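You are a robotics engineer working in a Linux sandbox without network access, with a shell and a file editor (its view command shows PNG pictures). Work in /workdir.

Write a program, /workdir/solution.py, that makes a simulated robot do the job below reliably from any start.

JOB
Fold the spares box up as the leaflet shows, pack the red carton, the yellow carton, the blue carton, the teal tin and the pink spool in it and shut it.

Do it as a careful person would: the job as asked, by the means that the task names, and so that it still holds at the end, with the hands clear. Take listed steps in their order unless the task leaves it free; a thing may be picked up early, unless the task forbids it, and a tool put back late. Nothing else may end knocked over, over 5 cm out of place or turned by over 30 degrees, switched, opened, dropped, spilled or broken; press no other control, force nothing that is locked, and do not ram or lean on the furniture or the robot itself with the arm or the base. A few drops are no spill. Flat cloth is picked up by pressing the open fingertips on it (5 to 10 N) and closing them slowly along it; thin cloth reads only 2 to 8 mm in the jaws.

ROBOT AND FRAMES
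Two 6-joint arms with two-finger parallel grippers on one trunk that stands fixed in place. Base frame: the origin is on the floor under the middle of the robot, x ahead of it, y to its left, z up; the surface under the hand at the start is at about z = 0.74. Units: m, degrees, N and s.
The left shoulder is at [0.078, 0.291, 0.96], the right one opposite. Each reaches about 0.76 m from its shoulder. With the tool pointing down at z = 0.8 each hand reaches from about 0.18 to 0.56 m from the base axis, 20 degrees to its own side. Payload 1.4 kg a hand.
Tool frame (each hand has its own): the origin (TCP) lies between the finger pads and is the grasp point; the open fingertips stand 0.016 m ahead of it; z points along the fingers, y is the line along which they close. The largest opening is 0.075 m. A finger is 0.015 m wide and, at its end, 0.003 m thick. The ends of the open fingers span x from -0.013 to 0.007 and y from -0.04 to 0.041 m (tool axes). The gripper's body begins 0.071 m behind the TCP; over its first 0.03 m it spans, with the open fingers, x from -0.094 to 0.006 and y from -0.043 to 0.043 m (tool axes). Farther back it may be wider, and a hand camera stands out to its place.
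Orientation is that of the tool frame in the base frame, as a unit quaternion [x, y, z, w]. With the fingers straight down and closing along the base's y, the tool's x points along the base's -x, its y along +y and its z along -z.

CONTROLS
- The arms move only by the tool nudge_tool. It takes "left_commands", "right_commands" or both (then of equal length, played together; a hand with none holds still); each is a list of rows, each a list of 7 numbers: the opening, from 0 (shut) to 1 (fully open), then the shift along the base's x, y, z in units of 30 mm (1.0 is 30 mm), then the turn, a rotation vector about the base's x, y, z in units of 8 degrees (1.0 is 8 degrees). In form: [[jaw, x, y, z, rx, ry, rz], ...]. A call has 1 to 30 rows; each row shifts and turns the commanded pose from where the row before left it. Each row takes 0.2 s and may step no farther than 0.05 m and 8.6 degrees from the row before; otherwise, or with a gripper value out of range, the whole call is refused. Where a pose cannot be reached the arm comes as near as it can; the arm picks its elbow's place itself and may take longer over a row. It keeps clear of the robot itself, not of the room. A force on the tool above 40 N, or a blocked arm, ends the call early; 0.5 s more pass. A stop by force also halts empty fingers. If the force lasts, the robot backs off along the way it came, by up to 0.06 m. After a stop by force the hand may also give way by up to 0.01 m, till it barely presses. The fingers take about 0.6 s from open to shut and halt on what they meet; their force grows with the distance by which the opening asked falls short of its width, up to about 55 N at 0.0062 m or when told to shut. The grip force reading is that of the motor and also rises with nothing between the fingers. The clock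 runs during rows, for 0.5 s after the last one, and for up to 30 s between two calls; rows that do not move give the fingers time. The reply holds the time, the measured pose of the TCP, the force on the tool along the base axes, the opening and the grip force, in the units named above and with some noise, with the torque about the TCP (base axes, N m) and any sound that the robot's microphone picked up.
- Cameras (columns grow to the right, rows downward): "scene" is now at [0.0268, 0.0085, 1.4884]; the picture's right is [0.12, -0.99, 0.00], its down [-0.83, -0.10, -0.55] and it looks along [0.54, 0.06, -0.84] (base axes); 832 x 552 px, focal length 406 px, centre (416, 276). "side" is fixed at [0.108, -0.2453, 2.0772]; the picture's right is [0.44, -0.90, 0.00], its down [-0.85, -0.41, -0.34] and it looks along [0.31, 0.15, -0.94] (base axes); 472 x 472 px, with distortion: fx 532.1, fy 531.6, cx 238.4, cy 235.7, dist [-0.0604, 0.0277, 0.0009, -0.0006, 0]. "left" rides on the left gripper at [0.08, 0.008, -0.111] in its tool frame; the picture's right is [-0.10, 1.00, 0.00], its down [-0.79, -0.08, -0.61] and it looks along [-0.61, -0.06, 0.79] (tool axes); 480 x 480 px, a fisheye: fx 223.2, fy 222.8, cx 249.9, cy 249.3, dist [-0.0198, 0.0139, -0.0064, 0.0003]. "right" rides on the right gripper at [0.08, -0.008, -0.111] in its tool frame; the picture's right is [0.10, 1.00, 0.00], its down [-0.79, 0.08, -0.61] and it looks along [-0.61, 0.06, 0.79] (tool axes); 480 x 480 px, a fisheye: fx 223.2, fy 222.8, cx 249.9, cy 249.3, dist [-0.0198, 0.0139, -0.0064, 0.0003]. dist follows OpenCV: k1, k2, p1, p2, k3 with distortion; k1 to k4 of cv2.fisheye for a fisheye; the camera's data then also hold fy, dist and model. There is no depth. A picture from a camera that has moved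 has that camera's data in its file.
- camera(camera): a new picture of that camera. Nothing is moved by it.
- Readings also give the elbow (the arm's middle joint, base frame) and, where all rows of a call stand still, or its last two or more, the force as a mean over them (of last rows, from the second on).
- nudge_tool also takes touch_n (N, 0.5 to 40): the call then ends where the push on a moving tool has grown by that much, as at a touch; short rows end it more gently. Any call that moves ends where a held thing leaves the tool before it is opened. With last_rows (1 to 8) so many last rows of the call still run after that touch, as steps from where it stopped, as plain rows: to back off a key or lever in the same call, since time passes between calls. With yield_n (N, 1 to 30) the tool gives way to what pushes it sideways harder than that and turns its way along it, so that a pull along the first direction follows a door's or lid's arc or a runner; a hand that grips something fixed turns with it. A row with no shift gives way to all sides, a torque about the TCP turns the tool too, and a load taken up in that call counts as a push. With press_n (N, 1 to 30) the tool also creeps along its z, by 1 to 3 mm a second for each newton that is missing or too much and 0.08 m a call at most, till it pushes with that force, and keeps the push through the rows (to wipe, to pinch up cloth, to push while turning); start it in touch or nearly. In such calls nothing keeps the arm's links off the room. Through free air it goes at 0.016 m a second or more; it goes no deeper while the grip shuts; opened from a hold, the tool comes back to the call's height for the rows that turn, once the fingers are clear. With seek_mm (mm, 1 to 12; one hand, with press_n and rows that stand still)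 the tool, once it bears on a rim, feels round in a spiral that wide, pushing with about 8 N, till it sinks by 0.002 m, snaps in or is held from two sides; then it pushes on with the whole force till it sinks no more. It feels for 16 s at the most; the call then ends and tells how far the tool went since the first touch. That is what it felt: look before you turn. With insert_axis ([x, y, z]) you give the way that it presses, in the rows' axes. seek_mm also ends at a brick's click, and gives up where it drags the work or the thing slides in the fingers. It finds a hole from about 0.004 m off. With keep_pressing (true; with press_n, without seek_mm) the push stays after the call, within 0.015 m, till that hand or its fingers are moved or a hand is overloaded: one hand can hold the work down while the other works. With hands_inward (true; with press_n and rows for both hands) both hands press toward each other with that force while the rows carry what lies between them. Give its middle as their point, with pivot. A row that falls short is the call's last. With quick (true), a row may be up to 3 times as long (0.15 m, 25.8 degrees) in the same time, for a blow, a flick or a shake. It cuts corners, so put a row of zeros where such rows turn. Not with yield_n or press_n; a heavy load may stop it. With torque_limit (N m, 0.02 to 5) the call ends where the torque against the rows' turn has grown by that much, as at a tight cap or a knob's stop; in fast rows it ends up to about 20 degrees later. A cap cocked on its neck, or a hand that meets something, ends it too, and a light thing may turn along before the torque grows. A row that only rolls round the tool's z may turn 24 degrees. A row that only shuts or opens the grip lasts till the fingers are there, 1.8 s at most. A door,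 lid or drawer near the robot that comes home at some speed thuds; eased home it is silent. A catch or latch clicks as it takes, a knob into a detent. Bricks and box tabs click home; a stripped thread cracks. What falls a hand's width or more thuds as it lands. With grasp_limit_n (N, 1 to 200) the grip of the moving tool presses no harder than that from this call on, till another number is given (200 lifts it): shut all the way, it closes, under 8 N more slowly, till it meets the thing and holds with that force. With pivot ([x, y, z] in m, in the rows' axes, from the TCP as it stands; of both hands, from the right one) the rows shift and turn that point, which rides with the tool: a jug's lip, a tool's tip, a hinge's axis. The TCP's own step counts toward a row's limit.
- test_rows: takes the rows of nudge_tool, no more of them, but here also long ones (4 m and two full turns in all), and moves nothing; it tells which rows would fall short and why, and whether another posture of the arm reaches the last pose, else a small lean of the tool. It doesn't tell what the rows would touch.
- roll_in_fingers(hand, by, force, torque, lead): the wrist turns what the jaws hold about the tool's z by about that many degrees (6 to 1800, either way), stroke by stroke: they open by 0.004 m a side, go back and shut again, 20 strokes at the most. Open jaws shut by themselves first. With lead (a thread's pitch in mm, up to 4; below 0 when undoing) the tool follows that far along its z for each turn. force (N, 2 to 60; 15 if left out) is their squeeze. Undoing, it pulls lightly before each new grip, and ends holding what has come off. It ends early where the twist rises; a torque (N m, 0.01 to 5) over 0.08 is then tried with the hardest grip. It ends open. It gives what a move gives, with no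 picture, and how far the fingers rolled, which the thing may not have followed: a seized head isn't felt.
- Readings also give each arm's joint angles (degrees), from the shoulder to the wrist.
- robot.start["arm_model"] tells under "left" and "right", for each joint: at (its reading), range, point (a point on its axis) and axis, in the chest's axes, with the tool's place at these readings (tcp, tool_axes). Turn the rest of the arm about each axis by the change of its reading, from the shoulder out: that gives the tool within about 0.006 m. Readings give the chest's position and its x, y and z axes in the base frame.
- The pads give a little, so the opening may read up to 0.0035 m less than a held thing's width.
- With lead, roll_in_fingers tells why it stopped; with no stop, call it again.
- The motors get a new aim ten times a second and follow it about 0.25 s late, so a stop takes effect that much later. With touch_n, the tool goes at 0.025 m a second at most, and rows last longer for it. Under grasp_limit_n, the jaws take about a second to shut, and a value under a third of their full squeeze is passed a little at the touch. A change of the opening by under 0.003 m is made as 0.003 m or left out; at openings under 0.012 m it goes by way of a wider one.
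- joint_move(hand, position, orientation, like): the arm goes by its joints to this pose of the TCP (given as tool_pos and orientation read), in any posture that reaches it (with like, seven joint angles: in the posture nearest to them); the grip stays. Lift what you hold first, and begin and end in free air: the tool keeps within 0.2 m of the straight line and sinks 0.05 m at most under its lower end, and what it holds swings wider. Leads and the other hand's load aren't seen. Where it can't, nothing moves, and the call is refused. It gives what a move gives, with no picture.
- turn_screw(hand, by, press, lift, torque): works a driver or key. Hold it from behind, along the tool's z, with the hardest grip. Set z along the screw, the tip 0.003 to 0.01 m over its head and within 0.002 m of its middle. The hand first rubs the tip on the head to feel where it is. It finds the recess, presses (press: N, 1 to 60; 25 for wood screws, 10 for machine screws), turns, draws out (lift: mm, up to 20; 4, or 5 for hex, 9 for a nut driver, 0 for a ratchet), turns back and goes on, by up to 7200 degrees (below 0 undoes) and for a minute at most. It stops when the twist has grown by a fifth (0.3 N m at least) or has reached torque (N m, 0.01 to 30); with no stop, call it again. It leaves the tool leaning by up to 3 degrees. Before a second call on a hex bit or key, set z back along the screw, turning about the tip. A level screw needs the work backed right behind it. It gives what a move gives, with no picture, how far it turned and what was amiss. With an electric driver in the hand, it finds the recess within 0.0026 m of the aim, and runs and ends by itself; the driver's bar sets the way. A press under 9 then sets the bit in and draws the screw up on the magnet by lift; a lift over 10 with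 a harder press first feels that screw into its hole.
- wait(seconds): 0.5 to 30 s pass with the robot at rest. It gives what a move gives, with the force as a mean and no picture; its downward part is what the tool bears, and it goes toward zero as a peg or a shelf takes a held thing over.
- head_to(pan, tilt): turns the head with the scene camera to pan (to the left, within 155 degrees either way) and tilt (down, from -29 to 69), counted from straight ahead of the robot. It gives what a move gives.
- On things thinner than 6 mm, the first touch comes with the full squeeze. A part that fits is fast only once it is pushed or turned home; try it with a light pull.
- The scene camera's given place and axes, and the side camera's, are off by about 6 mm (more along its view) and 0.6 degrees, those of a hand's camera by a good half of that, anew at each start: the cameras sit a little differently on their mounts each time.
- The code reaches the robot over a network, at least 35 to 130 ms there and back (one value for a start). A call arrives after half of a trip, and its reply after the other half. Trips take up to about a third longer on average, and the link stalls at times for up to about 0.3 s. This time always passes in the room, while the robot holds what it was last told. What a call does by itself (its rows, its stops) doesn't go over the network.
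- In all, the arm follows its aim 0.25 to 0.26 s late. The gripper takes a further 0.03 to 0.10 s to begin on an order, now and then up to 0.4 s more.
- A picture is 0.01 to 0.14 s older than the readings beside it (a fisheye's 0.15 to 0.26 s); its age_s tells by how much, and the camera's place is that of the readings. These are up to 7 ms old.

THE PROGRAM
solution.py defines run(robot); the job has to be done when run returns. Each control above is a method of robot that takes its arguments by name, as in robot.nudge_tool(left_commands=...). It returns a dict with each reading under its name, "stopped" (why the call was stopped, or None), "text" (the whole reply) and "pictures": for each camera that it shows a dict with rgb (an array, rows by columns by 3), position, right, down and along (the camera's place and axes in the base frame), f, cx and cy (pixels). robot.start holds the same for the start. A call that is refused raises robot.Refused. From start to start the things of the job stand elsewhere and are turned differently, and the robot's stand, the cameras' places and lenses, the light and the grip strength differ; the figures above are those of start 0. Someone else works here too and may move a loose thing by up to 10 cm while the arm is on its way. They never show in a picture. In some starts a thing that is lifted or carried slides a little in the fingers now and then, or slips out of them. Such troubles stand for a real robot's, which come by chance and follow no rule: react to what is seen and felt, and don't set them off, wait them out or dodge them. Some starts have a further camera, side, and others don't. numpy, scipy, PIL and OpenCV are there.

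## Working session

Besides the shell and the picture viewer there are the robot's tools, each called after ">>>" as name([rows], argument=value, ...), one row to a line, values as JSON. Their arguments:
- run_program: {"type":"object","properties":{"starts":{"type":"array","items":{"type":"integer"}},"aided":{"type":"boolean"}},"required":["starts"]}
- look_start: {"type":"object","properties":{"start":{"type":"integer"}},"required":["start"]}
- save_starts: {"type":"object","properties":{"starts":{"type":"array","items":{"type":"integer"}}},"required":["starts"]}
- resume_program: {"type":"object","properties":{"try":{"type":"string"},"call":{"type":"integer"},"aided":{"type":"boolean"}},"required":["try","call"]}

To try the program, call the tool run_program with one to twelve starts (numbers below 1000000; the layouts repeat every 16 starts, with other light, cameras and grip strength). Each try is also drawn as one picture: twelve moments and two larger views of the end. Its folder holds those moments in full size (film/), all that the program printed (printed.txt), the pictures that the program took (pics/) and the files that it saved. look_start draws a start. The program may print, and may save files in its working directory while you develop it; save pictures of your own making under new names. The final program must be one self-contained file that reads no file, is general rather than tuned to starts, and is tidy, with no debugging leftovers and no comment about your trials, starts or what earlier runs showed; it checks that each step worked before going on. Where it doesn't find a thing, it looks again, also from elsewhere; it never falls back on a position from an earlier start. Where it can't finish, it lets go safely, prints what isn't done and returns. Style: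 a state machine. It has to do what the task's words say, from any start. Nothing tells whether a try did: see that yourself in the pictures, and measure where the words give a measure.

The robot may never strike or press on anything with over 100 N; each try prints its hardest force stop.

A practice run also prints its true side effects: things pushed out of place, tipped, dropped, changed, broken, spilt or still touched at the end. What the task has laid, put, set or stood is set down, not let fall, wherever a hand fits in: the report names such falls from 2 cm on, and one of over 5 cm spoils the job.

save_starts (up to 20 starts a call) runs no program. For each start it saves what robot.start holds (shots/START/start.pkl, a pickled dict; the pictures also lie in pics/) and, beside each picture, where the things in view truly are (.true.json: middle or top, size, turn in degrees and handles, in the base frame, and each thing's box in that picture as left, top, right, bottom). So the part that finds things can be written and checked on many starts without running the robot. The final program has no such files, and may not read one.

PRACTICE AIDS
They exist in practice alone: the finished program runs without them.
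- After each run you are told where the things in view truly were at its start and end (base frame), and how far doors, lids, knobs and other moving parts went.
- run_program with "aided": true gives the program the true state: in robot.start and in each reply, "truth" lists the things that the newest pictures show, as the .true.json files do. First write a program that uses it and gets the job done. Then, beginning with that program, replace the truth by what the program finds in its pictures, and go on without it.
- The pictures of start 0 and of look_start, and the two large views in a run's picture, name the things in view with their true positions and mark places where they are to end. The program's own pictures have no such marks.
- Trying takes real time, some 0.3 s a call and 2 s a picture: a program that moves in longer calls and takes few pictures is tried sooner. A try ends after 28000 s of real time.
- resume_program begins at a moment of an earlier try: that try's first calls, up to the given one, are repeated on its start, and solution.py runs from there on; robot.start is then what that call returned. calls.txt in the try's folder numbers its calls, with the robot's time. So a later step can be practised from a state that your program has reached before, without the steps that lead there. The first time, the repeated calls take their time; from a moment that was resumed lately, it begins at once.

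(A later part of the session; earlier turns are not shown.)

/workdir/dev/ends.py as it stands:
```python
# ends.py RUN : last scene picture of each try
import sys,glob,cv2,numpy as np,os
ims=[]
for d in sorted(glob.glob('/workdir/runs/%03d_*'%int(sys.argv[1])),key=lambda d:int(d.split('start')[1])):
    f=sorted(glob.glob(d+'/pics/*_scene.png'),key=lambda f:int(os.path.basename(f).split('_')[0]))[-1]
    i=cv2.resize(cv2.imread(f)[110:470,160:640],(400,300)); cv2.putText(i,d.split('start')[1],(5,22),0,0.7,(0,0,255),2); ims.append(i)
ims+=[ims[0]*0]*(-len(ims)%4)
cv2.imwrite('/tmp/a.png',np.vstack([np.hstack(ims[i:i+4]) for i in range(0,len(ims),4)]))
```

>>> run_program(starts=[76,77,78,79,80,81,82,83,84,85,86,87], aided=false)

```text
start 76: the program ran to its end; ended at 1993 s after 827 calls; force stops 0; side effects: none; picture: runs/108_start76/film.png
truly, at the start (base frame, m): spares box middle [0.499, -0.279, 0.741], turned 164.0 degrees; red carton middle [0.364, -0.008, 0.751], turned -109.0 degrees; spares box inside top [0.499, -0.28, 0.743], turned 164.0 degrees; yellow carton middle [0.509, 0.046, 0.751], turned -110.0 degrees; blue carton middle [0.609, -0.011, 0.751], turned -81.0 degrees; teal tin middle [0.421, 0.096, 0.751], turned -119.0 degrees; pink spool middle [0.546, 0.124, 0.748], turned -99.0 degrees; spares box right side middle [0.378, -0.245, 0.741], turned to 0.0 degrees (shut 90.0, open 0.0); spares box right front ear middle [0.409, -0.131, 0.741], turned to -0.0 degrees (shut 90.0, open 0.0); spares box right back ear middle [0.347, -0.356, 0.741], turned to 0.0 degrees (shut 90.0, open 0.0); spares box front wall middle [0.53, -0.167, 0.741], turned to -0.0 degrees (shut 90.0, open 0.0); spares box wall top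 middle [0.538, -0.14, 0.741], turned to -0.0 degrees (shut 90.0, open 0.0); spares box inner wall middle [0.545, -0.113, 0.741], turned to 0.0 degrees (shut 90.0, open 0.0); spares box back wall middle [0.468, -0.391, 0.741], turned to -0.0 degrees (shut 90.0, open 0.0); spares box right lid wing middle [0.325, -0.469, 0.741], turned to 0.0 degrees (shut 90.0, open 0.0); spares box left side middle [0.621, -0.313, 0.741], turned to 0.0 degrees (shut 90.0, open 0.0)
truly, at the end (base frame, m): spares box middle [0.4, -0.141, 0.741], turned -172.0 degrees; red carton middle [0.396, -0.116, 0.754], turned -80.0 degrees; yellow carton middle [0.341, -0.136, 0.754], turned 105.0 degrees; blue carton middle [0.454, -0.1, 0.754], turned -85.0 degrees; teal tin middle [0.367, -0.185, 0.754], turned -130.0 degrees; pink spool middle [0.444, -0.177, 0.751], turned -144.0 degrees; spares box right back ear middle [0.34, -0.239, 0.766], turned to 89.5 degrees (shut 90.0, open 0.0); spares box back wall middle [0.413, -0.232, 0.766], turned to 88.0 degrees (shut 90.0, open 0.0)
truly, parts that move: spares box right side turns from 90 (shut) to 0 (open) degrees: 0 at the start, 0 to 160.9 on the way, 90.5 at the end; spares box right front ear turns from 90 (shut) to 0 (open) degrees: -0 at the start, -78.3 to 155.4 on the way, 89.6 at the end; spares box right back ear turns from 90 (shut) to 0 (open) degrees: 0 at the start, -78.3 to 160.9 on the way, 89.5 at the end; spares box front wall turns from 90 (shut) to 0 (open) degrees: -0 at the start, -2 to 90.5 on the way, 89.4 at the end; spares box wall top turns from 90 (shut) to 0 (open) degrees: -0 at the start, -0.2 to 98.3 on the way, 89.5 at the end; spares box inner wall turns from 90 (shut) to 0 (open) degrees: 0 at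 the start, 0 to 110.4 on the way, 89.7 at the end; spares box back wall turns from 90 (shut) to 0 (open) degrees: -0 at the start, -0.3 to 90.5 on the way, 88 at the end; spares box right lid wing turns from 90 (shut) to 0 (open) degrees: 0 at the start, -0.6 to 158.1 on the way, 90.3 at the end
Trouble while raising the sides: the left hand can't reach its place
Trouble while packing the spares: the red carton isn't where it was seen
Trouble while packing the spares: the teal tin isn't where it was seen
The box is folded, packed and shut.

start 77: the program ran to its end; ended at 1630 s after 708 calls; force stops 0; side effects: none; picture: runs/108_start77/film.png
truly, at the start (base frame, m): spares box middle [0.452, -0.198, 0.741], turned 168.0 degrees; red carton middle [0.317, 0.13, 0.751], turned -77.0 degrees; spares box inside top [0.451, -0.2, 0.743], turned 168.0 degrees; yellow carton middle [0.456, 0.123, 0.751], turned -89.0 degrees; blue carton middle [0.563, 0.09, 0.751], turned -109.0 degrees; teal tin middle [0.412, 0.198, 0.751], turned -73.0 degrees; pink spool middle [0.49, 0.212, 0.748], turned -100.0 degrees; spares box right side middle [0.328, -0.172, 0.741], turned to 0.0 degrees (shut 90.0, open 0.0); spares box right front ear middle [0.353, -0.057, 0.741], turned to -0.0 degrees (shut 90.0, open 0.0); spares box right back ear middle [0.304, -0.285, 0.741], turned to 0.0 degrees (shut 90.0, open 0.0); spares box front wall middle [0.476, -0.085, 0.741], turned to -0.0 degrees (shut 90.0, open 0.0); spares box wall top middle [0.482, -0.057, 0.741], turned to -0.0 degrees (shut 90.0, open 0.0); spares box inner wall middle [0.487, -0.03, 0.741], turned to 0.0 degrees (shut 90.0, open 0.0); spares box back wall middle [0.428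, -0.312, 0.741], turned to -0.0 degrees (shut 90.0, open 0.0); spares box right lid wing middle [0.29, -0.4, 0.741], turned to 0.0 degrees (shut 90.0, open 0.0); spares box left side middle [0.575, -0.225, 0.741], turned to 0.0 degrees (shut 90.0, open 0.0)
truly, at the end (base frame, m): spares box middle [0.363, -0.117, 0.741], turned -169.0 degrees; red carton middle [0.36, -0.084, 0.754], turned -79.0 degrees; spares box inside top [0.363, -0.118, 0.743], turned -169.0 degrees; yellow carton middle [0.301, -0.095, 0.754], turned -77.0 degrees; blue carton middle [0.419, -0.074, 0.754], turned 102.0 degrees; teal tin middle [0.332, -0.164, 0.754], turned -102.0 degrees; pink spool middle [0.408, -0.148, 0.751], turned -134.0 degrees; spares box right back ear middle [0.307, -0.218, 0.766], turned to 89.5 degrees (shut 90.0, open 0.0); spares box back wall middle [0.381, -0.207, 0.766], turned to 88.5 degrees (shut 90.0, open 0.0)
truly, parts that move: spares box right side turns from 90 (shut) to 0 (open) degrees: 0 at the start, 0 to 161.4 on the way, 89.5 at the end; spares box right front ear turns from 90 (shut) to 0 (open) degrees: -0 at the start, -78.9 to 155.5 on the way, 89.6 at the end; spares box right back ear turns from 90 (shut) to 0 (open) degrees: 0 at the start, -78.9 to 160.2 on the way, 89.5 at the end; spares box front wall turns from 90 (shut) to 0 (open) degrees: -0 at the start, -1.1 to 90.7 on the way, 89.4 at the end; spares box wall top turns from 90 (shut) to 0 (open) degrees: -0 at the start, -0.3 to 97.2 on the way, 88.6 at the end; spares box inner wall turns from 90 (shut) to 0 (open) degrees: 0 at the start, 0 to 109.4 on the way, 90.6 at the end; spares box back wall turns from 90 (shut) to 0 (open) degrees: -0 at the start, -0.5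 to 90.5 on the way, 88.5 at the end; spares box right lid wing turns from 90 (shut) to 0 (open) degrees: 0 at the start, 0 to 159 on the way, 90.6 at the end
The box is folded, packed and shut.

start 78: the program ran to its end; ended at 1863 s after 801 calls; force stops 0; side effects: sp couplers was dropped, not set down; red carton was let fall 7 cm into its place; picture: runs/108_start78/film.png
truly, at the start (base frame, m): spares box middle [0.348, -0.234, 0.741], turned 179.0 degrees; red carton middle [0.229, 0.063, 0.751], turned -99.0 degrees; spares box inside top [0.348, -0.235, 0.743], turned 179.0 degrees; yellow carton middle [0.339, 0.069, 0.751], turned -97.0 degrees; blue carton middle [0.427, 0.086, 0.751], turned -105.0 degrees; teal tin middle [0.272, 0.161, 0.751], turned -117.0 degrees; pink spool middle [0.36, 0.175, 0.748], turned -87.0 degrees; spares box front wall middle [0.351, -0.117, 0.741], turned to -0.0 degrees (shut 90.0, open 0.0); spares box wall top middle [0.352, -0.09, 0.741], turned to -0.0 degrees (shut 90.0, open 0.0); spares box inner wall middle [0.353, -0.062, 0.741], turned to 0.0 degrees (shut 90.0, open 0.0); spares box right front ear middle [0.225, -0.113, 0.741], turned to -0.0 degrees (shut 90.0, open 0.0); spares box right side middle [0.222, -0.23, 0.741], turned to 0.0 degrees (shut 90.0, open 0.0); spares box left front ear middle [0.477, -0.119, 0.741], turned to -0.0 degrees (shut 90.0, open 0.0); spares box left side middle [0.474, -0.237, 0.741], turned to 0.0 degrees (shut 90.0, open 0.0); spares box back wall middle [0.345, -0.35, 0.741], turned to -0.0 degrees (shut 90.0, open 0.0); spares box right back ear middle [0.219, -0.346, 0.741], turned to 0.0 degrees (shut 90.0, open 0.0)
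truly, at the end (base frame, m): spares box middle [0.452, -0.077, 0.741], turned 161.0 degrees; red carton middle [0.459, -0.046, 0.754], turned -108.0 degrees; spares box inside top [0.452, -0.078, 0.743], turned 161.0 degrees; yellow carton middle [0.407, -0.027, 0.754], turned -109.0 degrees; blue carton middle [0.519, -0.068, 0.754], turned -106.0 degrees; teal tin middle [0.399, -0.103, 0.754], turned -128.0 degrees; pink spool middle [0.47, -0.128, 0.751], turned -136.0 degrees
truly, parts that move: spares box front wall turns from 90 (shut) to 0 (open) degrees: -0 at the start, -2.8 to 90.6 on the way, 89.4 at the end; spares box wall top turns from 90 (shut) to 0 (open) degrees: -0 at the start, -0.3 to 97.9 on the way, 86 at the end; spares box inner wall turns from 90 (shut) to 0 (open) degrees: 0 at the start, 0 to 110.1 on the way, 93.2 at the end; spares box right front ear turns from 90 (shut) to 0 (open) degrees: -0 at the start, -63.2 to 152.2 on the way, 89.6 at the end; spares box right side turns from 90 (shut) to 0 (open) degrees: 0 at the start, 0 to 158.9 on the way, 90 at the end; spares box left front ear turns from 90 (shut) to 0 (open) degrees: -0 at the start, -76.2 to 160.6 on the way, 89.6 at the end; spares box left side turns from 90 (shut) to 0 (open) degrees: 0 at the start, 0 to 160.6 on the way, 89.7 at the end; spares box back wall turns from 90 (shut) to 0 (open) degrees: -0 at the start, -0.8 to 90.5 on the way, 87.5 at the end
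Trouble while packing the spares: the red carton isn't where it was seen
Trouble while packing the spares: stopped in row 27 (left hand): the held thing left the tool; the commanded pose is now the measured one
Trouble while packing the spares: the red carton isn't where it was seen
Trouble while packing the spares: the red carton isn't where it was seen
The box is folded, packed and shut.

start 79: the program ran to its end; ended at 1800 s after 765 calls; force stops 0; side effects: none; picture: runs/108_start79/film.png
truly, at the start (base frame, m): spares box middle [0.413, -0.247, 0.741], turned 170.0 degrees; red carton middle [0.326, 0.074, 0.751], turned -84.0 degrees; spares box inside top [0.413, -0.249, 0.743], turned 170.0 degrees; yellow carton middle [0.417, 0.09, 0.751], turned -68.0 degrees; blue carton middle [0.488, 0.055, 0.751], turned -92.0 degrees; teal tin middle [0.322, 0.175, 0.751], turned -80.0 degrees; pink spool middle [0.418, 0.175, 0.748], turned -83.0 degrees; spares box right front ear middle [0.31, -0.109, 0.741], turned to -0.0 degrees (shut 90.0, open 0.0); spares box right side middle [0.289, -0.224, 0.741], turned to 0.0 degrees (shut 90.0, open 0.0); spares box front wall middle [0.434, -0.133, 0.741], turned to -0.0 degrees (shut 90.0, open 0.0); spares box wall top middle [0.439, -0.105, 0.741], turned to -0.0 degrees (shut 90.0, open 0.0); spares box inner wall middle [0.444, -0.078, 0.741], turned to 0.0 degrees (shut 90.0, open 0.0); spares box right back ear middle [0.268, -0.338, 0.741], turned to 0.0 degrees (shut 90.0, open 0.0); spares box back wall middle [0.392, -0.361, 0.741], turned to -0.0 degrees (shut 90.0, open 0.0); spares box left front ear middle [0.558, -0.154, 0.741], turned to -0.0 degrees (shut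 90.0, open 0.0); spares box left side middle [0.537, -0.27, 0.741], turned to 0.0 degrees (shut 90.0, open 0.0)
truly, at the end (base frame, m): spares box middle [0.367, -0.108, 0.741], turned -177.0 degrees; red carton middle [0.367, -0.076, 0.754], turned -88.0 degrees; spares box inside top [0.368, -0.109, 0.743], turned -177.0 degrees; yellow carton middle [0.308, -0.078, 0.754], turned -86.0 degrees; teal tin middle [0.328, -0.15, 0.754], turned -123.0 degrees; pink spool middle [0.405, -0.144, 0.751], turned -110.0 degrees; spares box right back ear middle [0.298, -0.2, 0.766], turned to 89.6 degrees (shut 90.0, open 0.0); spares box back wall middle [0.372, -0.199, 0.766], turned to 89.6 degrees (shut 90.0, open 0.0)
truly, parts that move: spares box right front ear turns from 90 (shut) to 0 (open) degrees: -0 at the start, -78.9 to 158.1 on the way, 89.6 at the end; spares box right side turns from 90 (shut) to 0 (open) degrees: 0 at the start, 0 to 161.3 on the way, 89.4 at the end; spares box front wall turns from 90 (shut) to 0 (open) degrees: -0 at the start, -1.9 to 90.5 on the way, 89.4 at the end; spares box wall top turns from 90 (shut) to 0 (open) degrees: -0 at the start, -0.3 to 97.9 on the way, 85.3 at the end; spares box inner wall turns from 90 (shut) to 0 (open) degrees: 0 at the start, 0 to 110.8 on the way, 93.8 at the end; spares box right back ear turns from 90 (shut) to 0 (open) degrees: 0 at the start, -78.9 to 159.5 on the way, 89.6 at the end; spares box back wall turns from 90 (shut) to 0 (open) degrees: -0 at the start, -0.9 to 90.5 on the way, 89.6 at the end; spares box left front ear turns from 90 (shut) to 0 (open) degrees: -0 at the start, -65.1 to 159.3 on the way, 89.6 at the end
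Trouble while packing the spares: the red carton isn't where it was seen
The box is folded, packed and shut.

start 80: the program ran to its end; ended at 1804 s after 762 calls; force stops 0; side effects: none; picture: runs/108_start80/film.png
truly, at the start (base frame, m): spares box middle [0.514, -0.141, 0.741], turned 178.0 degrees; red carton middle [0.42, 0.109, 0.751], turned -93.0 degrees; spares box inside top [0.514, -0.143, 0.743], turned 178.0 degrees; yellow carton middle [0.506, 0.129, 0.751], turned -91.0 degrees; blue carton middle [0.632, 0.176, 0.751], turned -105.0 degrees; teal tin middle [0.469, 0.219, 0.751], turned -87.0 degrees; pink spool middle [0.538, 0.212, 0.748], turned -97.0 degrees; spares box right side middle [0.388, -0.136, 0.741], turned to 0.0 degrees (shut 90.0, open 0.0); spares box right front ear middle [0.393, -0.019, 0.741], turned to -0.0 degrees (shut 90.0, open 0.0); spares box right back ear middle [0.384, -0.252, 0.741], turned to 0.0 degrees (shut 90.0, open 0.0); spares box front wall middle [0.519, -0.025, 0.741], turned to -0.0 degrees (shut 90.0, open 0.0); spares box wall top middle [0.52, 0.003, 0.741], turned to -0.0 degrees (shut 90.0, open 0.0); spares box inner wall middle [0.521, 0.03, 0.741], turned to 0.0 degrees (shut 90.0, open 0.0); spares box back wall middle [0.51, -0.257, 0.741], turned to -0.0 degrees (shut 90.0, open 0.0); spares box right lid wing middle [0.39, -0.367, 0.741], turned to 0.0 degrees (shut 90.0, open 0.0)
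truly, at the end (base frame, m): spares box middle [0.418, -0.104, 0.741], turned 168.0 degrees; red carton middle [0.426, -0.07, 0.754], turned -102.0 degrees; yellow carton middle [0.369, -0.062, 0.754], turned 78.0 degrees; blue carton middle [0.484, -0.086, 0.754], turned -102.0 degrees; teal tin middle [0.37, -0.133, 0.754], turned -155.0 degrees; pink spool middle [0.444, -0.147, 0.751], turned -146.0 degrees
truly, parts that move: spares box right side turns from 90 (shut) to 0 (open) degrees: 0 at the start, 0 to 161.5 on the way, 89.9 at the end; spares box right front ear turns from 90 (shut) to 0 (open) degrees: -0 at the start, -78.9 to 155.2 on the way, 89.6 at the end; spares box right back ear turns from 90 (shut) to 0 (open) degrees: 0 at the start, -78.9 to 160.4 on the way, 89.6 at the end; spares box front wall turns from 90 (shut) to 0 (open) degrees: -0 at the start, -2.4 to 90.5 on the way, 89.4 at the end; spares box wall top turns from 90 (shut) to 0 (open) degrees: -0 at the start, -0.2 to 96.8 on the way, 85 at the end; spares box inner wall turns from 90 (shut) to 0 (open) degrees: 0 at the start, 0 to 109.6 on the way, 94.1 at the end; spares box back wall turns from 90 (shut) to 0 (open) degrees: -0 at the start, -0.6 to 90.5 on the way, 89.4 at the end; spares box right lid wing turns from 90 (shut) to 0 (open) degrees: 0 at the start, -0.4 to 157.5 on the way, 90.2 at the end
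Trouble while packing the spares: the red carton isn't where it was seen
Trouble while packing the spares: stopped in row 5 (left hand): the held thing left the tool; the commanded pose is now the measured one
The box is folded, packed and shut.

start 81: the program ran to its end; ended at 1776 s after 760 calls; force stops 0; side effects: none; picture: runs/108_start81/film.png
truly, at the start (base frame, m): spares box middle [0.468, -0.151, 0.741], turned -179.0 degrees; red carton middle [0.32, 0.16, 0.751], turned -66.0 degrees; spares box inside top [0.468, -0.153, 0.743], turned -179.0 degrees; yellow carton middle [0.444, 0.179, 0.751], turned -77.0 degrees; blue carton middle [0.558, 0.137, 0.751], turned -65.0 degrees; teal tin middle [0.356, 0.261, 0.751], turned -65.0 degrees; pink spool middle [0.491, 0.278, 0.748], turned -62.0 degrees; spares box right front ear middle [0.339, -0.036, 0.741], turned to -0.0 degrees (shut 90.0, open 0.0); spares box right side middle [0.341, -0.154, 0.741], turned to 0.0 degrees (shut 90.0, open 0.0); spares box front wall middle [0.465, -0.035, 0.741], turned to -0.0 degrees (shut 90.0, open 0.0); spares box wall top middle [0.465, -0.007, 0.741], turned to -0.0 degrees (shut 90.0, open 0.0); spares box inner wall middle [0.464, 0.021, 0.741], turned to 0.0 degrees (shut 90.0, open 0.0); spares box right back ear middle [0.344, -0.269, 0.741], turned to 0.0 degrees (shut 90.0, open 0.0); spares box back wall middle [0.47, -0.267, 0.741], turned to -0.0 degrees (shut 90.0, open 0.0); spares box left front ear middle [0.591, -0.031, 0.741], turned to -0.0 degrees (shut 90.0, open 0.0); spares box left side middle [0.594, -0.148, 0.741], turned to 0.0 degrees (shut 90.0, open 0.0)
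truly, at the end (base frame, m): spares box middle [0.366, -0.094, 0.741], turned -173.0 degrees; red carton middle [0.368, -0.062, 0.754], turned -87.0 degrees; yellow carton middle [0.305, -0.067, 0.754], turned -83.0 degrees; blue carton middle [0.421, -0.053, 0.754], turned -82.0 degrees; teal tin middle [0.33, -0.138, 0.754], turned -120.0 degrees; pink spool middle [0.407, -0.128, 0.751], turned -102.0 degrees; spares box right back ear middle [0.303, -0.19, 0.766], turned to 89.6 degrees (shut 90.0, open 0.0)
truly, parts that move: spares box right front ear turns from 90 (shut) to 0 (open) degrees: -0 at the start, -78.9 to 156.8 on the way, 89.6 at the end; spares box right side turns from 90 (shut) to 0 (open) degrees: 0 at the start, 0 to 161.7 on the way, 89.4 at the end; spares box front wall turns from 90 (shut) to 0 (open) degrees: -0 at the start, -1.7 to 90.6 on the way, 89.4 at the end; spares box wall top turns from 90 (shut) to 0 (open) degrees: -0 at the start, -0.1 to 97.8 on the way, 87.5 at the end; spares box inner wall turns from 90 (shut) to 0 (open) degrees: 0 at the start, 0 to 110.3 on the way, 91.7 at the end; spares box right back ear turns from 90 (shut) to 0 (open) degrees: 0 at the start, -78.9 to 159.3 on the way, 89.6 at the end; spares box back wall turns from 90 (shut) to 0 (open) degrees: -0 at the start, -0.3 to 90.5 on the way, 89.5 at the end; spares box left front ear turns from 90 (shut) to 0 (open) degrees: -0 at the start, -65.7 to 162.4 on the way, 89.6 at the end
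Trouble while packing the spares: the red carton isn't where it was seen
Trouble while packing the spares: the red carton isn't where it was seen
The box is folded, packed and shut.

start 82: the program ran to its end; ended at 1698 s after 712 calls; force stops 1, the hardest at 40 N; side effects: none; picture: runs/108_start82/film.png
truly, at the start (base frame, m): spares box middle [0.495, -0.096, 0.741], turned -175.0 degrees; red carton middle [0.392, 0.191, 0.751], turned -72.0 degrees; spares box inside top [0.495, -0.098, 0.743], turned -175.0 degrees; yellow carton middle [0.468, 0.182, 0.751], turned -104.0 degrees; blue carton middle [0.556, 0.165, 0.751], turned -125.0 degrees; teal tin middle [0.44, 0.273, 0.751], turned -89.0 degrees; pink spool middle [0.574, 0.274, 0.748], turned -110.0 degrees; spares box right side middle [0.369, -0.107, 0.741], turned to 0.0 degrees (shut 90.0, open 0.0); spares box right front ear middle [0.359, 0.01, 0.741], turned to -0.0 degrees (shut 90.0, open 0.0); spares box inner wall middle [0.48, 0.075, 0.741], turned to 0.0 degrees (shut 90.0, open 0.0); spares box wall top middle [0.482, 0.048, 0.741], turned to -0.0 degrees (shut 90.0, open 0.0); spares box front wall middle [0.485, 0.02, 0.741], turned to -0.0 degrees (shut 90.0, open 0.0); spares box right back ear middle [0.379, -0.222, 0.741], turned to 0.0 degrees (shut 90.0, open 0.0); spares box back wall middle [0.505, -0.212, 0.741], turned to -0.0 degrees (shut 90.0, open 0.0); spares box left front ear middle [0.61, 0.032, 0.741], turned to -0.0 degrees (shut 90.0, open 0.0); spares box right lid wing middle [0.399, -0.335, 0.741], turned to 0.0 degrees (shut 90.0, open 0.0)
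truly, at the end (base frame, m): spares box middle [0.463, -0.058, 0.741], turned -169.0 degrees; red carton middle [0.456, -0.025, 0.754], turned -79.0 degrees; spares box inside top [0.463, -0.06, 0.743], turned -169.0 degrees; yellow carton middle [0.4, -0.04, 0.754], turned 102.0 degrees; blue carton middle [0.516, -0.016, 0.754], turned 102.0 degrees; teal tin middle [0.43, -0.107, 0.754], turned -126.0 degrees; pink spool middle [0.507, -0.094, 0.751], turned -136.0 degrees
truly, parts that move: spares box right side turns from 90 (shut) to 0 (open) degrees: 0 at the start, 0 to 161.4 on the way, 90.5 at the end; spares box right front ear turns from 90 (shut) to 0 (open) degrees: -0 at the start, -78.9 to 156.2 on the way, 89.6 at the end; spares box inner wall turns from 90 (shut) to 0 (open) degrees: 0 at the start, 0 to 107.9 on the way, 90.8 at the end; spares box wall top turns from 90 (shut) to 0 (open) degrees: -0 at the start, -0.2 to 97.5 on the way, 88.3 at the end; spares box front wall turns from 90 (shut) to 0 (open) degrees: -0 at the start, -1.7 to 90.6 on the way, 89.4 at the end; spares box right back ear turns from 90 (shut) to 0 (open) degrees: 0 at the start, -78.9 to 161.5 on the way, 89.6 at the end; spares box back wall turns from 90 (shut) to 0 (open) degrees: -0 at the start, -0.4 to 90.5 on the way, 89.3 at the end; spares box left front ear turns from 90 (shut) to 0 (open) degrees: -0 at the start, -50.4 to 161.1 on the way, 89.6 at the end
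The box is folded, packed and shut.

start 83: the program ran to its end; ended at 1812 s after 784 calls; force stops 0; side effects: none; picture: runs/108_start83/film.png
truly, at the start (base frame, m): spares box middle [0.398, -0.147, 0.741], turned 167.0 degrees; red carton middle [0.271, 0.109, 0.751], turned -90.0 degrees; spares box inside top [0.398, -0.149, 0.743], turned 167.0 degrees; yellow carton middle [0.364, 0.141, 0.751], turned -80.0 degrees; blue carton middle [0.513, 0.09, 0.751], turned -108.0 degrees; teal tin middle [0.359, 0.225, 0.751], turned -117.0 degrees; pink spool middle [0.44, 0.189, 0.748], turned -122.0 degrees; spares box right side middle [0.275, -0.118, 0.741], turned to 0.0 degrees (shut 90.0, open 0.0); spares box right front ear middle [0.303, -0.004, 0.741], turned to -0.0 degrees (shut 90.0, open 0.0); spares box front wall middle [0.425, -0.034, 0.741], turned to -0.0 degrees (shut 90.0, open 0.0); spares box wall top middle [0.432, -0.007, 0.741], turned to -0.0 degrees (shut 90.0, open 0.0); spares box inner wall middle [0.438, 0.019, 0.741], turned to 0.0 degrees (shut 90.0, open 0.0); spares box right back ear middle [0.249, -0.231, 0.741], turned to 0.0 degrees (shut 90.0, open 0.0); spares box back wall middle [0.371, -0.26, 0.741], turned to -0.0 degrees (shut 90.0, open 0.0); spares box left side middle [0.521, -0.177, 0.741], turned to 0.0 degrees (shut 90.0, open 0.0); spares box left front ear middle [0.548, -0.062, 0.741], turned to -0.0 degrees (shut 90.0, open 0.0)
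truly, at the end (base frame, m): spares box middle [0.381, -0.073, 0.741], turned -166.0 degrees; red carton middle [0.38, -0.043, 0.754], turned -79.0 degrees; spares box inside top [0.382, -0.075, 0.743], turned -166.0 degrees; yellow carton middle [0.317, -0.055, 0.754], turned -74.0 degrees; blue carton middle [0.433, -0.03, 0.754], turned 105.0 degrees; teal tin middle [0.35, -0.126, 0.754], turned -160.0 degrees; pink spool middle [0.426, -0.106, 0.751], turned -144.0 degrees
truly, parts that move: spares box right side turns from 90 (shut) to 0 (open) degrees: 0 at the start, 0 to 161.5 on the way, 89.5 at the end; spares box right front ear turns from 90 (shut) to 0 (open) degrees: -0 at the start, -78.9 to 156.3 on the way, 89.6 at the end; spares box front wall turns from 90 (shut) to 0 (open) degrees: -0 at the start, -2.4 to 90.5 on the way, 89.4 at the end; spares box wall top turns from 90 (shut) to 0 (open) degrees: -0 at the start, -0.3 to 98.2 on the way, 89.5 at the end; spares box inner wall turns from 90 (shut) to 0 (open) degrees: 0 at the start, 0 to 99.4 on the way, 89.6 at the end; spares box right back ear turns from 90 (shut) to 0 (open) degrees: 0 at the start, -78.9 to 160.4 on the way, 89.5 at the end; spares box back wall turns from 90 (shut) to 0 (open) degrees: -0 at the start, -0.4 to 90.5 on the way, 88.6 at the end; spares box left side turns from 90 (shut) to 0 (open) degrees: 0 at the start, 0 to 160.8 on the way, 89.9 at the end
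Trouble while packing the spares: the red carton isn't where it was seen
Trouble while packing the spares: stopped in row 5 (left hand): the held thing left the tool; the commanded pose is now the measured one
The box is folded, packed and shut.

start 84: the program ran to its end; ended at 1766 s after 753 calls; force stops 0; side effects: none; picture: runs/108_start84/film.png
truly, at the start (base frame, m): spares box middle [0.488, -0.106, 0.741], turned -176.0 degrees; red carton middle [0.311, 0.168, 0.751], turned -63.0 degrees; spares box inside top [0.488, -0.107, 0.743], turned -176.0 degrees; yellow carton middle [0.435, 0.168, 0.751], turned -76.0 degrees; blue carton middle [0.579, 0.209, 0.751], turned -82.0 degrees; teal tin middle [0.385, 0.277, 0.751], turned -98.0 degrees; pink spool middle [0.478, 0.255, 0.748], turned -82.0 degrees; spares box right front ear middle [0.355, 0.004, 0.741], turned to -0.0 degrees (shut 90.0, open 0.0); spares box right side middle [0.362, -0.113, 0.741], turned to 0.0 degrees (shut 90.0, open 0.0); spares box front wall middle [0.481, 0.01, 0.741], turned to -0.0 degrees (shut 90.0, open 0.0); spares box right back ear middle [0.37, -0.229, 0.741], turned to 0.0 degrees (shut 90.0, open 0.0); spares box wall top middle [0.479, 0.038, 0.741], turned to -0.0 degrees (shut 90.0, open 0.0); spares box inner wall middle [0.478, 0.066, 0.741], turned to 0.0 degrees (shut 90.0, open 0.0); spares box back wall middle [0.495, -0.222, 0.741], turned to -0.0 degrees (shut 90.0, open 0.0); spares box right lid wing middle [0.387, -0.343, 0.741], turned to 0.0 degrees (shut 90.0, open 0.0); spares box left front ear middle [0.607, 0.019, 0.741], turned to -0.0 degrees (shut 90.0, open 0.0)
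truly, at the end (base frame, m): spares box middle [0.373, -0.074, 0.741], turned -175.0 degrees; red carton middle [0.372, -0.038, 0.754], turned -84.0 degrees; yellow carton middle [0.312, -0.044, 0.754], turned -85.0 degrees; blue carton middle [0.43, -0.035, 0.754], turned -88.0 degrees; teal tin middle [0.334, -0.117, 0.754], turned -159.0 degrees; pink spool middle [0.411, -0.111, 0.751], turned -132.0 degrees; spares box right back ear middle [0.307, -0.168, 0.766], turned to 89.6 degrees (shut 90.0, open 0.0)
truly, parts that move: spares box right front ear turns from 90 (shut) to 0 (open) degrees: -0 at the start, -78.9 to 155.9 on the way, 89.6 at the end; spares box right side turns from 90 (shut) to 0 (open) degrees: 0 at the start, 0 to 161.3 on the way, 89.4 at the end; spares box front wall turns from 90 (shut) to 0 (open) degrees: -0 at the start, -2.1 to 90.5 on the way, 89.4 at the end; spares box right back ear turns from 90 (shut) to 0 (open) degrees: 0 at the start, -78.9 to 160.2 on the way, 89.6 at the end; spares box wall top turns from 90 (shut) to 0 (open) degrees: -0 at the start, -0.4 to 97.8 on the way, 86.7 at the end; spares box inner wall turns from 90 (shut) to 0 (open) degrees: 0 at the start, 0 to 110.1 on the way, 92.5 at the end; spares box back wall turns from 90 (shut) to 0 (open) degrees: -0 at the start, -0.7 to 90.5 on the way, 89.6 at the end; spares box right lid wing turns from 90 (shut) to 0 (open) degrees: 0 at the start, -0.4 to 158 on the way, 90.9 at the end
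Trouble while packing the spares: the red carton isn't where it was seen
Trouble while packing the spares: the blue carton isn't where it was seen
The box is folded, packed and shut.

start 85: the program ran to its end; ended at 1851 s after 783 calls; force stops 0; side effects: none; picture: runs/108_start85/film.png
truly, at the start (base frame, m): spares box middle [0.452, -0.274, 0.741], turned 175.0 degrees; red carton middle [0.325, 0.064, 0.751], turned -63.0 degrees; spares box inside top [0.452, -0.276, 0.743], turned 175.0 degrees; yellow carton middle [0.418, 0.035, 0.751], turned -88.0 degrees; blue carton middle [0.536, 0.047, 0.751], turned -92.0 degrees; teal tin middle [0.414, 0.126, 0.751], turned -110.0 degrees; pink spool middle [0.499, 0.175, 0.748], turned -85.0 degrees; spares box right front ear middle [0.337, -0.146, 0.741], turned to -0.0 degrees (shut 90.0, open 0.0); spares box right side middle [0.326, -0.263, 0.741], turned to 0.0 degrees (shut 90.0, open 0.0); spares box front wall middle [0.462, -0.158, 0.741], turned to -0.0 degrees (shut 90.0, open 0.0); spares box wall top middle [0.465, -0.131, 0.741], turned to -0.0 degrees (shut 90.0, open 0.0); spares box inner wall middle [0.467, -0.103, 0.741], turned to -0.0 degrees (shut 90.0, open 0.0); spares box right back ear middle [0.316, -0.379, 0.741], turned to 0.0 degrees (shut 90.0, open 0.0); spares box back wall middle [0.442, -0.39, 0.741], turned to -0.0 degrees (shut 90.0, open 0.0); spares box left front ear middle [0.588, -0.168, 0.741], turned to -0.0 degrees (shut 90.0, open 0.0); spares box left side middle [0.578, -0.285, 0.741], turned to 0.0 degrees (shut 90.0, open 0.0)
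truly, at the end (base frame, m): spares box middle [0.391, -0.133, 0.741], turned 179.0 degrees; red carton middle [0.393, -0.1, 0.754], turned -90.0 degrees; spares box inside top [0.39, -0.134, 0.743], turned 179.0 degrees; yellow carton middle [0.334, -0.097, 0.754], turned -90.0 degrees; blue carton middle [0.451, -0.099, 0.754], turned -92.0 degrees; teal tin middle [0.35, -0.172, 0.754], turned -137.0 degrees; pink spool middle [0.428, -0.176, 0.751], turned -115.0 degrees; spares box right back ear middle [0.315, -0.219, 0.766], turned to 89.5 degrees (shut 90.0, open 0.0); spares box back wall middle [0.389, -0.225, 0.766], turned to 88.7 degrees (shut 90.0, open 0.0)
truly, parts that move: spares box right front ear turns from 90 (shut) to 0 (open) degrees: -0 at the start, -78.9 to 156 on the way, 89.6 at the end; spares box right side turns from 90 (shut) to 0 (open) degrees: 0 at the start, 0 to 161.7 on the way, 90.3 at the end; spares box front wall turns from 90 (shut) to 0 (open) degrees: -0 at the start, -1.3 to 90.5 on the way, 89.4 at the end; spares box wall top turns from 90 (shut) to 0 (open) degrees: -0 at the start, -0.2 to 98 on the way, 89.5 at the end; spares box inner wall turns from 90 (shut) to 0 (open) degrees: -0 at the start, -0 to 109 on the way, 89.7 at the end; spares box right back ear turns from 90 (shut) to 0 (open) degrees: 0 at the start, -78.9 to 159.6 on the way, 89.5 at the end; spares box back wall turns from 90 (shut) to 0 (open) degrees: -0 at the start, -0.3 to 90.5 on the way, 88.7 at the end; spares box left front ear turns from 90 (shut) to 0 (open) degrees: -0 at the start, -77.9 to 156.5 on the way, 89.6 at the end
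Trouble while raising the sides: the finger hasn't got under the card
Trouble while packing the spares: the blue carton isn't where it was seen
The box is folded, packed and shut.

start 86: the program ran to its end; ended at 1752 s after 743 calls; force stops 0; side effects: none; picture: runs/108_start86/film.png
truly, at the start (base frame, m): spares box middle [0.45, -0.1, 0.741], turned 170.0 degrees; red carton middle [0.325, 0.161, 0.751], turned -89.0 degrees; spares box inside top [0.45, -0.102, 0.743], turned 170.0 degrees; yellow carton middle [0.414, 0.178, 0.751], turned -103.0 degrees; blue carton middle [0.528, 0.202, 0.751], turned -96.0 degrees; teal tin middle [0.364, 0.268, 0.751], turned -100.0 degrees; pink spool middle [0.458, 0.274, 0.748], turned -93.0 degrees; spares box right side middle [0.326, -0.078, 0.741], turned to 0.0 degrees (shut 90.0, open 0.0); spares box right front ear middle [0.347, 0.037, 0.741], turned to -0.0 degrees (shut 90.0, open 0.0); spares box right back ear middle [0.306, -0.192, 0.741], turned to 0.0 degrees (shut 90.0, open 0.0); spares box front wall middle [0.471, 0.014, 0.741], turned to -0.0 degrees (shut 90.0, open 0.0); spares box wall top middle [0.476, 0.041, 0.741], turned to -0.0 degrees (shut 90.0, open 0.0); spares box back wall middle [0.43, -0.215, 0.741], turned to -0.0 degrees (shut 90.0, open 0.0); spares box inner wall middle [0.481, 0.068, 0.741], turned to 0.0 degrees (shut 90.0, open 0.0); spares box right lid wing middle [0.296, -0.307, 0.741], turned to 0.0 degrees (shut 90.0, open 0.0); spares box lid middle [0.41, -0.324, 0.741], turned to 0.0 degrees (shut 90.0, open 0.0)
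truly, at the end (base frame, m): spares box middle [0.354, -0.116, 0.741], turned -168.0 degrees; red carton middle [0.351, -0.083, 0.754], turned -78.0 degrees; spares box inside top [0.355, -0.117, 0.743], turned -168.0 degrees; yellow carton middle [0.293, -0.097, 0.754], turned 102.0 degrees; blue carton middle [0.408, -0.071, 0.754], turned 103.0 degrees; teal tin middle [0.325, -0.168, 0.754], turned -137.0 degrees; pink spool middle [0.401, -0.15, 0.751], turned -141.0 degrees; spares box right back ear middle [0.301, -0.218, 0.766], turned to 89.5 degrees (shut 90.0, open 0.0); spares box back wall middle [0.374, -0.206, 0.766], turned to 88.2 degrees (shut 90.0, open 0.0)
truly, parts that move: spares box right side turns from 90 (shut) to 0 (open) degrees: 0 at the start, 0 to 161.2 on the way, 89.5 at the end; spares box right front ear turns from 90 (shut) to 0 (open) degrees: -0 at the start, -78.8 to 156.8 on the way, 89.6 at the end; spares box right back ear turns from 90 (shut) to 0 (open) degrees: 0 at the start, -78.8 to 160.3 on the way, 89.5 at the end; spares box front wall turns from 90 (shut) to 0 (open) degrees: -0 at the start, -2 to 90.7 on the way, 89.4 at the end; spares box wall top turns from 90 (shut) to 0 (open) degrees: -0 at the start, -0.2 to 97.4 on the way, 88.4 at the end; spares box back wall turns from 90 (shut) to 0 (open) degrees: -0 at the start, -0.8 to 90.5 on the way, 88.2 at the end; spares box inner wall turns from 90 (shut) to 0 (open) degrees: 0 at the start, 0 to 110.6 on the way, 90.8 at the end; spares box right lid wing turns from 90 (shut) to 0 (open) degrees: 0 at the start, 0 to 158.4 on the way, 90.8 at the end
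Trouble while packing the spares: the box doesn't look as it should
Trouble while packing the spares: the box doesn't look as it should
The box is folded, packed and shut.

start 87: the program ran to its end; ended at 1755 s after 747 calls; force stops 0; side effects: none; picture: runs/108_start87/film.png
truly, at the start (base frame, m): spares box middle [0.334, -0.203, 0.741], turned 167.0 degrees; red carton middle [0.244, 0.022, 0.751], turned -124.0 degrees; spares box inside top [0.333, -0.204, 0.743], turned 167.0 degrees; yellow carton middle [0.354, 0.028, 0.751], turned -74.0 degrees; blue carton middle [0.465, 0.059, 0.751], turned -90.0 degrees; teal tin middle [0.328, 0.123, 0.751], turned -79.0 degrees; pink spool middle [0.402, 0.114, 0.748], turned -91.0 degrees; spares box right side middle [0.211, -0.175, 0.741], turned to 0.0 degrees (shut 90.0, open 0.0); spares box front wall middle [0.359, -0.089, 0.741], turned to -0.0 degrees (shut 90.0, open 0.0); spares box right front ear middle [0.237, -0.06, 0.741], turned to -0.0 degrees (shut 90.0, open 0.0); spares box wall top middle [0.366, -0.062, 0.741], turned to -0.0 degrees (shut 90.0, open 0.0); spares box back wall middle [0.308, -0.316, 0.741], turned to -0.0 degrees (shut 90.0, open 0.0); spares box right back ear middle [0.185, -0.288, 0.741], turned to 0.0 degrees (shut 90.0, open 0.0); spares box inner wall middle [0.372, -0.035, 0.741], turned to -0.0 degrees (shut 90.0, open 0.0); spares box left side middle [0.457, -0.23, 0.741], turned to 0.0 degrees (shut 90.0, open 0.0); spares box left front ear middle [0.483, -0.116, 0.741], turned to -0.0 degrees (shut 90.0, open 0.0)
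truly, at the end (base frame, m): spares box middle [0.384, -0.08, 0.741], turned 174.0 degrees; red carton middle [0.389, -0.047, 0.754], turned -94.0 degrees; spares box inside top [0.384, -0.082, 0.743], turned 174.0 degrees; yellow carton middle [0.332, -0.041, 0.754], turned -94.0 degrees; blue carton middle [0.449, -0.056, 0.754], turned -94.0 degrees; teal tin middle [0.338, -0.115, 0.754], turned -110.0 degrees; pink spool middle [0.415, -0.126, 0.751], turned -118.0 degrees
truly, parts that move: spares box right side turns from 90 (shut) to 0 (open) degrees: 0 at the start, 0 to 158.8 on the way, 89.8 at the end; spares box front wall turns from 90 (shut) to 0 (open) degrees: -0 at the start, -3.6 to 90.7 on the way, 89.4 at the end; spares box right front ear turns from 90 (shut) to 0 (open) degrees: -0 at the start, -71.2 to 153.6 on the way, 89.6 at the end; spares box wall top turns from 90 (shut) to 0 (open) degrees: -0 at the start, -0.2 to 97.9 on the way, 85 at the end; spares box back wall turns from 90 (shut) to 0 (open) degrees: -0 at the start, -0.6 to 90.5 on the way, 89.9 at the end; spares box right back ear turns from 90 (shut) to 0 (open) degrees: 0 at the start, -63.8 to 160.2 on the way, 89.6 at the end; spares box inner wall turns from 90 (shut) to 0 (open) degrees: -0 at the start, -0 to 110.8 on the way, 94.2 at the end; spares box left side turns from 90 (shut) to 0 (open) degrees: 0 at the start, 0 to 160.4 on the way, 89.2 at the end
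The box is folded, packed and shut.
```

```bash
cd /workdir; python3 dev/ends.py 108; ls runs/108_start79/pics | tail -30; grep -n -i -E "left the tool|stopped" runs/108_start78/calls.txt runs/108_start82/calls.txt | cut -c1-250
```

```text
742_left.json
742_left.png
743_scene.json
743_scene.png
745_left.json
745_left.png
756_left.json
756_left.png
758_scene.json
758_scene.png
759_scene.json
759_scene.png
761_left.json
761_left.png
762_scene.json
762_scene.png
777_left.json
777_left.png
778_scene.json
778_scene.png
790_left.json
790_left.png
791_scene.json
791_scene.png
797_left.json
797_left.png
799_scene.json
799_scene.png
800_scene.json
800_scene.png
```

View /tmp/a.png

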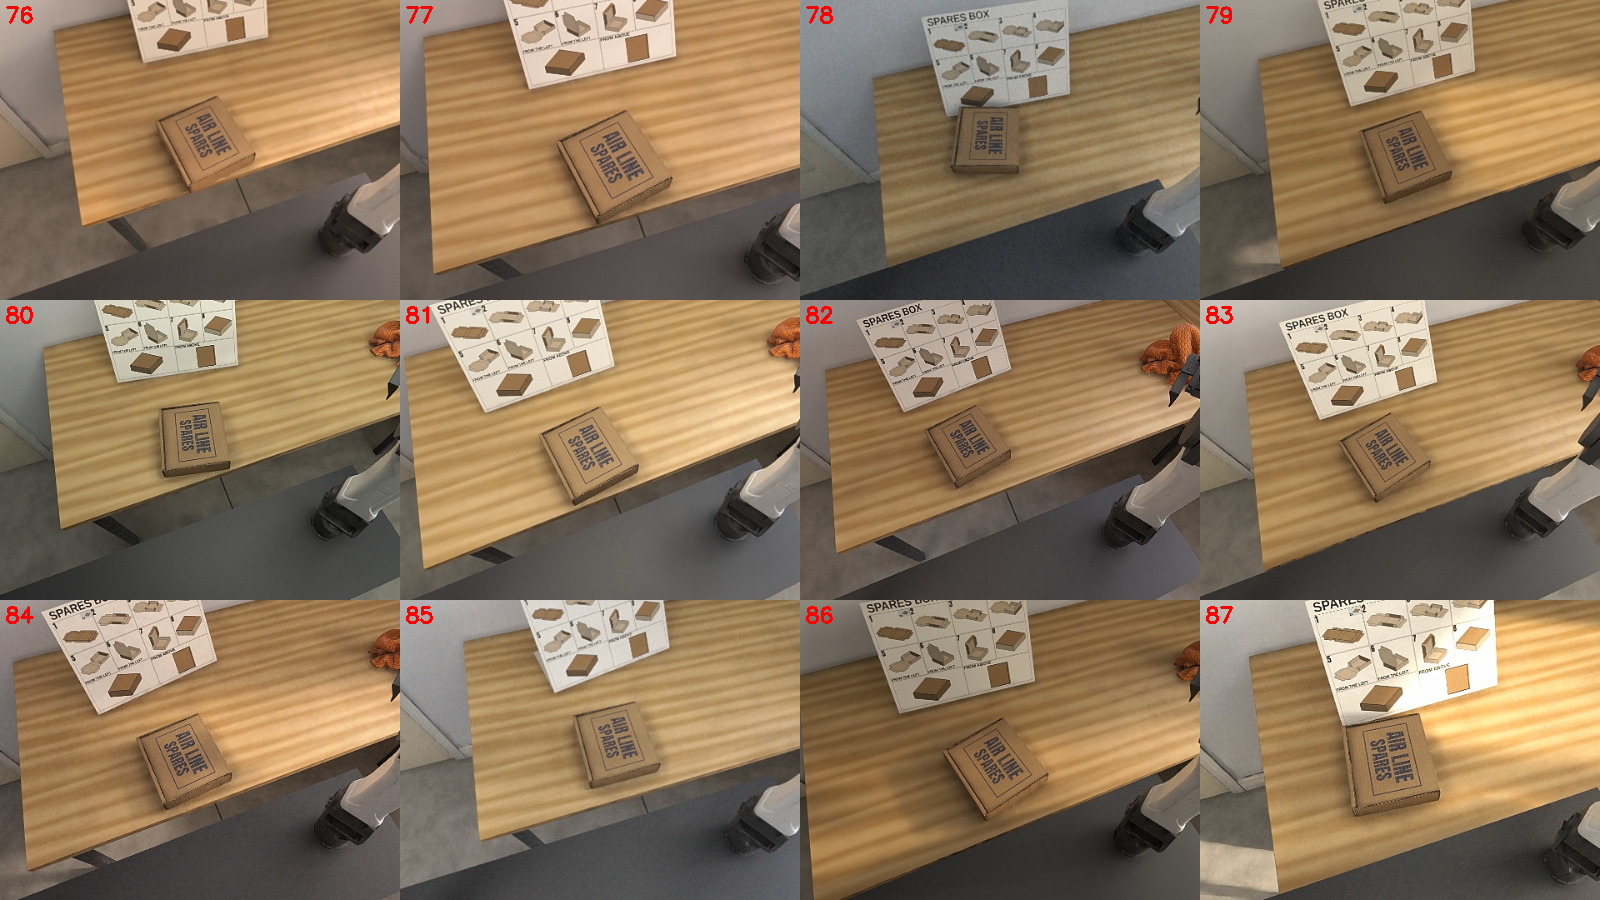

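```bash
cd /workdir; cat dev/off.py; head -3 runs/108_start78/calls.txt | cut -c1-300; grep -n "grasp_limit_n\W*10\b" runs/108_start78/calls.txt | cut -c1-200 | head; ls runs/108_start78; ls runs/108_start78/pics | grep png | tail -60 | tr '\n' ' '
```

```text
# offline: load src + harness
import os,glob,pickle,time,json
os.environ['OMP_NUM_THREADS']=os.environ['OPENBLAS_NUM_THREADS']='1'
os.makedirs('/tmp/off',exist_ok=True); os.chdir('/tmp/off')
for f in sorted(glob.glob('/workdir/src/*.py'))+['/workdir/dev/harness.py']: exec(compile(open(f).read(),f,'exec'))
STOP=None
def log(*a): print(*a)
def rundir(run,s='*'): return glob.glob(f'/workdir/runs/{run:03d}_start{s}')[0]
def load(d,n): return restore(pickle.load(open(f'{d}/ck_{n}.pkl','rb')),None)
def pic(d,i):
    fs=sorted((f for f in glob.glob(d+'/pics/*.png') if not os.path.basename(f).startswith('000')),key=lambda f:int(os.path.basename(f).split('_')[0]))
    p=Picture({**json.load(open(fs[i][:-3]+'json')),'rgb':cv2.imread(fs[i])[...,::-1]}); p.index=i; return p
def grid(ims,n):
    ims=[cv2.resize(i,ims[0].shape[1::-1]) for i in ims]; ims+=[ims[0]*0]*(-len(ims)%n)
    cv2.imwrite('/tmp/a.png',np.vstack([np.hstack(ims[i:i+n]) for i in range(0,len(ims),n)]))
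def overlay(p,cam,angles,S=1.6,color=(0,255,0)):
    """cam: pose in box frame"""
    im=cv2.resize(p.rgb,None,fx=S,fy=S,interpolation=cv2.INTER_CUBIC); im=(255*(im/255.)**0.8).astype(np.uint8); v=inverse(cam)
    if angles is not None:
        fr=panel_frames(angles); eye=cam[:3,3]
        pts=np.vstack([apply(fr[n],np.linspace(a,b,int(np.linalg.norm(a-b)/8)+2)) for n,P in PANELS.items() for a,b in zip(P.outline,np.roll(P.outline,-1,0))])
        pts=pts[Solid(angles).cast(eye,unit(pts-eye))[0]>np.linalg.norm(pts-eye,axis=1)-9]
        for q in ((p.pixels(apply(v,pts))+.5)*S-.5): cv2.circle(im,tuple((q*16).astype(int).tolist()),12,color,-1,cv2.LINE_AA,4)
    if p.fisheye: return np.ascontiguousarray(im[::-1,::-1,::-1][int(110*S):])
    c=(p.pixels(apply(v,vec(0,-60,40)))*S).astype(int); im=np.pad(im,((900,900),(900,900),(0,0))); h,w=int(135*S),int(175*S)
    return cv2.resize(np.ascontiguousarray(im[c[1]+900-h:c[1]+900+h,c[0]+900-w:c[0]+900+w,::-1]),(int(480*S),int(480*S)-int(110*S)))
def replay(run,s,k,mask=True):
    """job and views as they were at look k"""
    d=rundir(run,s); L=pickle.load(open(d+'/looks.pkl','rb'))[k]
    j=load(d,max(n for n in (int(re.search(r'ck_(\d+)',f)[1]) for f in glob.glob(d+'/ck_*')) if n<=L['n']))
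    rep=[r for n,c,kw,r in pickle.load(open(d+'/calls.pkl','rb')) if n<=L['n']][-1]
    V=[(pic(d,i),c) for i,c in L['views']]
    for a in j.arms.values():
        a.read(rep)
        if mask: V[0][0].hide(apply(inverse(V[0][1]),a.balls(a.joints[None],[a.width],a.errors)[0]),RADII)
    j.box,j.angles=L['box'],dict(L['angles']); j.rigid=TRAY if list(State).index(j.stage)>6 and 'front' not in L['guesses'][0] else {}; j.angles.update(j.rigid); j.view=lambda c:V[0]; DEV.T=L['T']; DEV.n=L['n']
    return j,V,L
1 4.2 s nudge_tool
2 5.3 s head_to
3 5.4 s camera
calls.txt
film
film.png
pics
printed.txt
solution.py
648_scene.png 650_left.png 660_left.png 662_scene.png 663_scene.png 665_left.png 666_scene.png 672_left.png 674_scene.png 676_left.png 677_scene.png 679_left.png 685_left.png 687_scene.png 688_scene.png 690_left.png 691_scene.png 693_left.png 699_left.png 701_scene.png 702_scene.png 704_left.png 705_scene.png 707_left.png 717_left.png 719_scene.png 720_scene.png 722_left.png 723_scene.png 725_left.png 735_left.png 737_scene.png 738_scene.png 740_left.png 741_scene.png 743_left.png 754_left.png 756_scene.png 757_scene.png 759_left.png 760_scene.png 762_left.png 773_left.png 775_scene.png 776_scene.png 778_left.png 779_scene.png 781_left.png 793_left.png 795_scene.png 796_scene.png 798_left.png 799_scene.png 814_left.png 815_scene.png 827_left.png 828_scene.png 834_left.png 836_scene.png 837_scene.png 
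```

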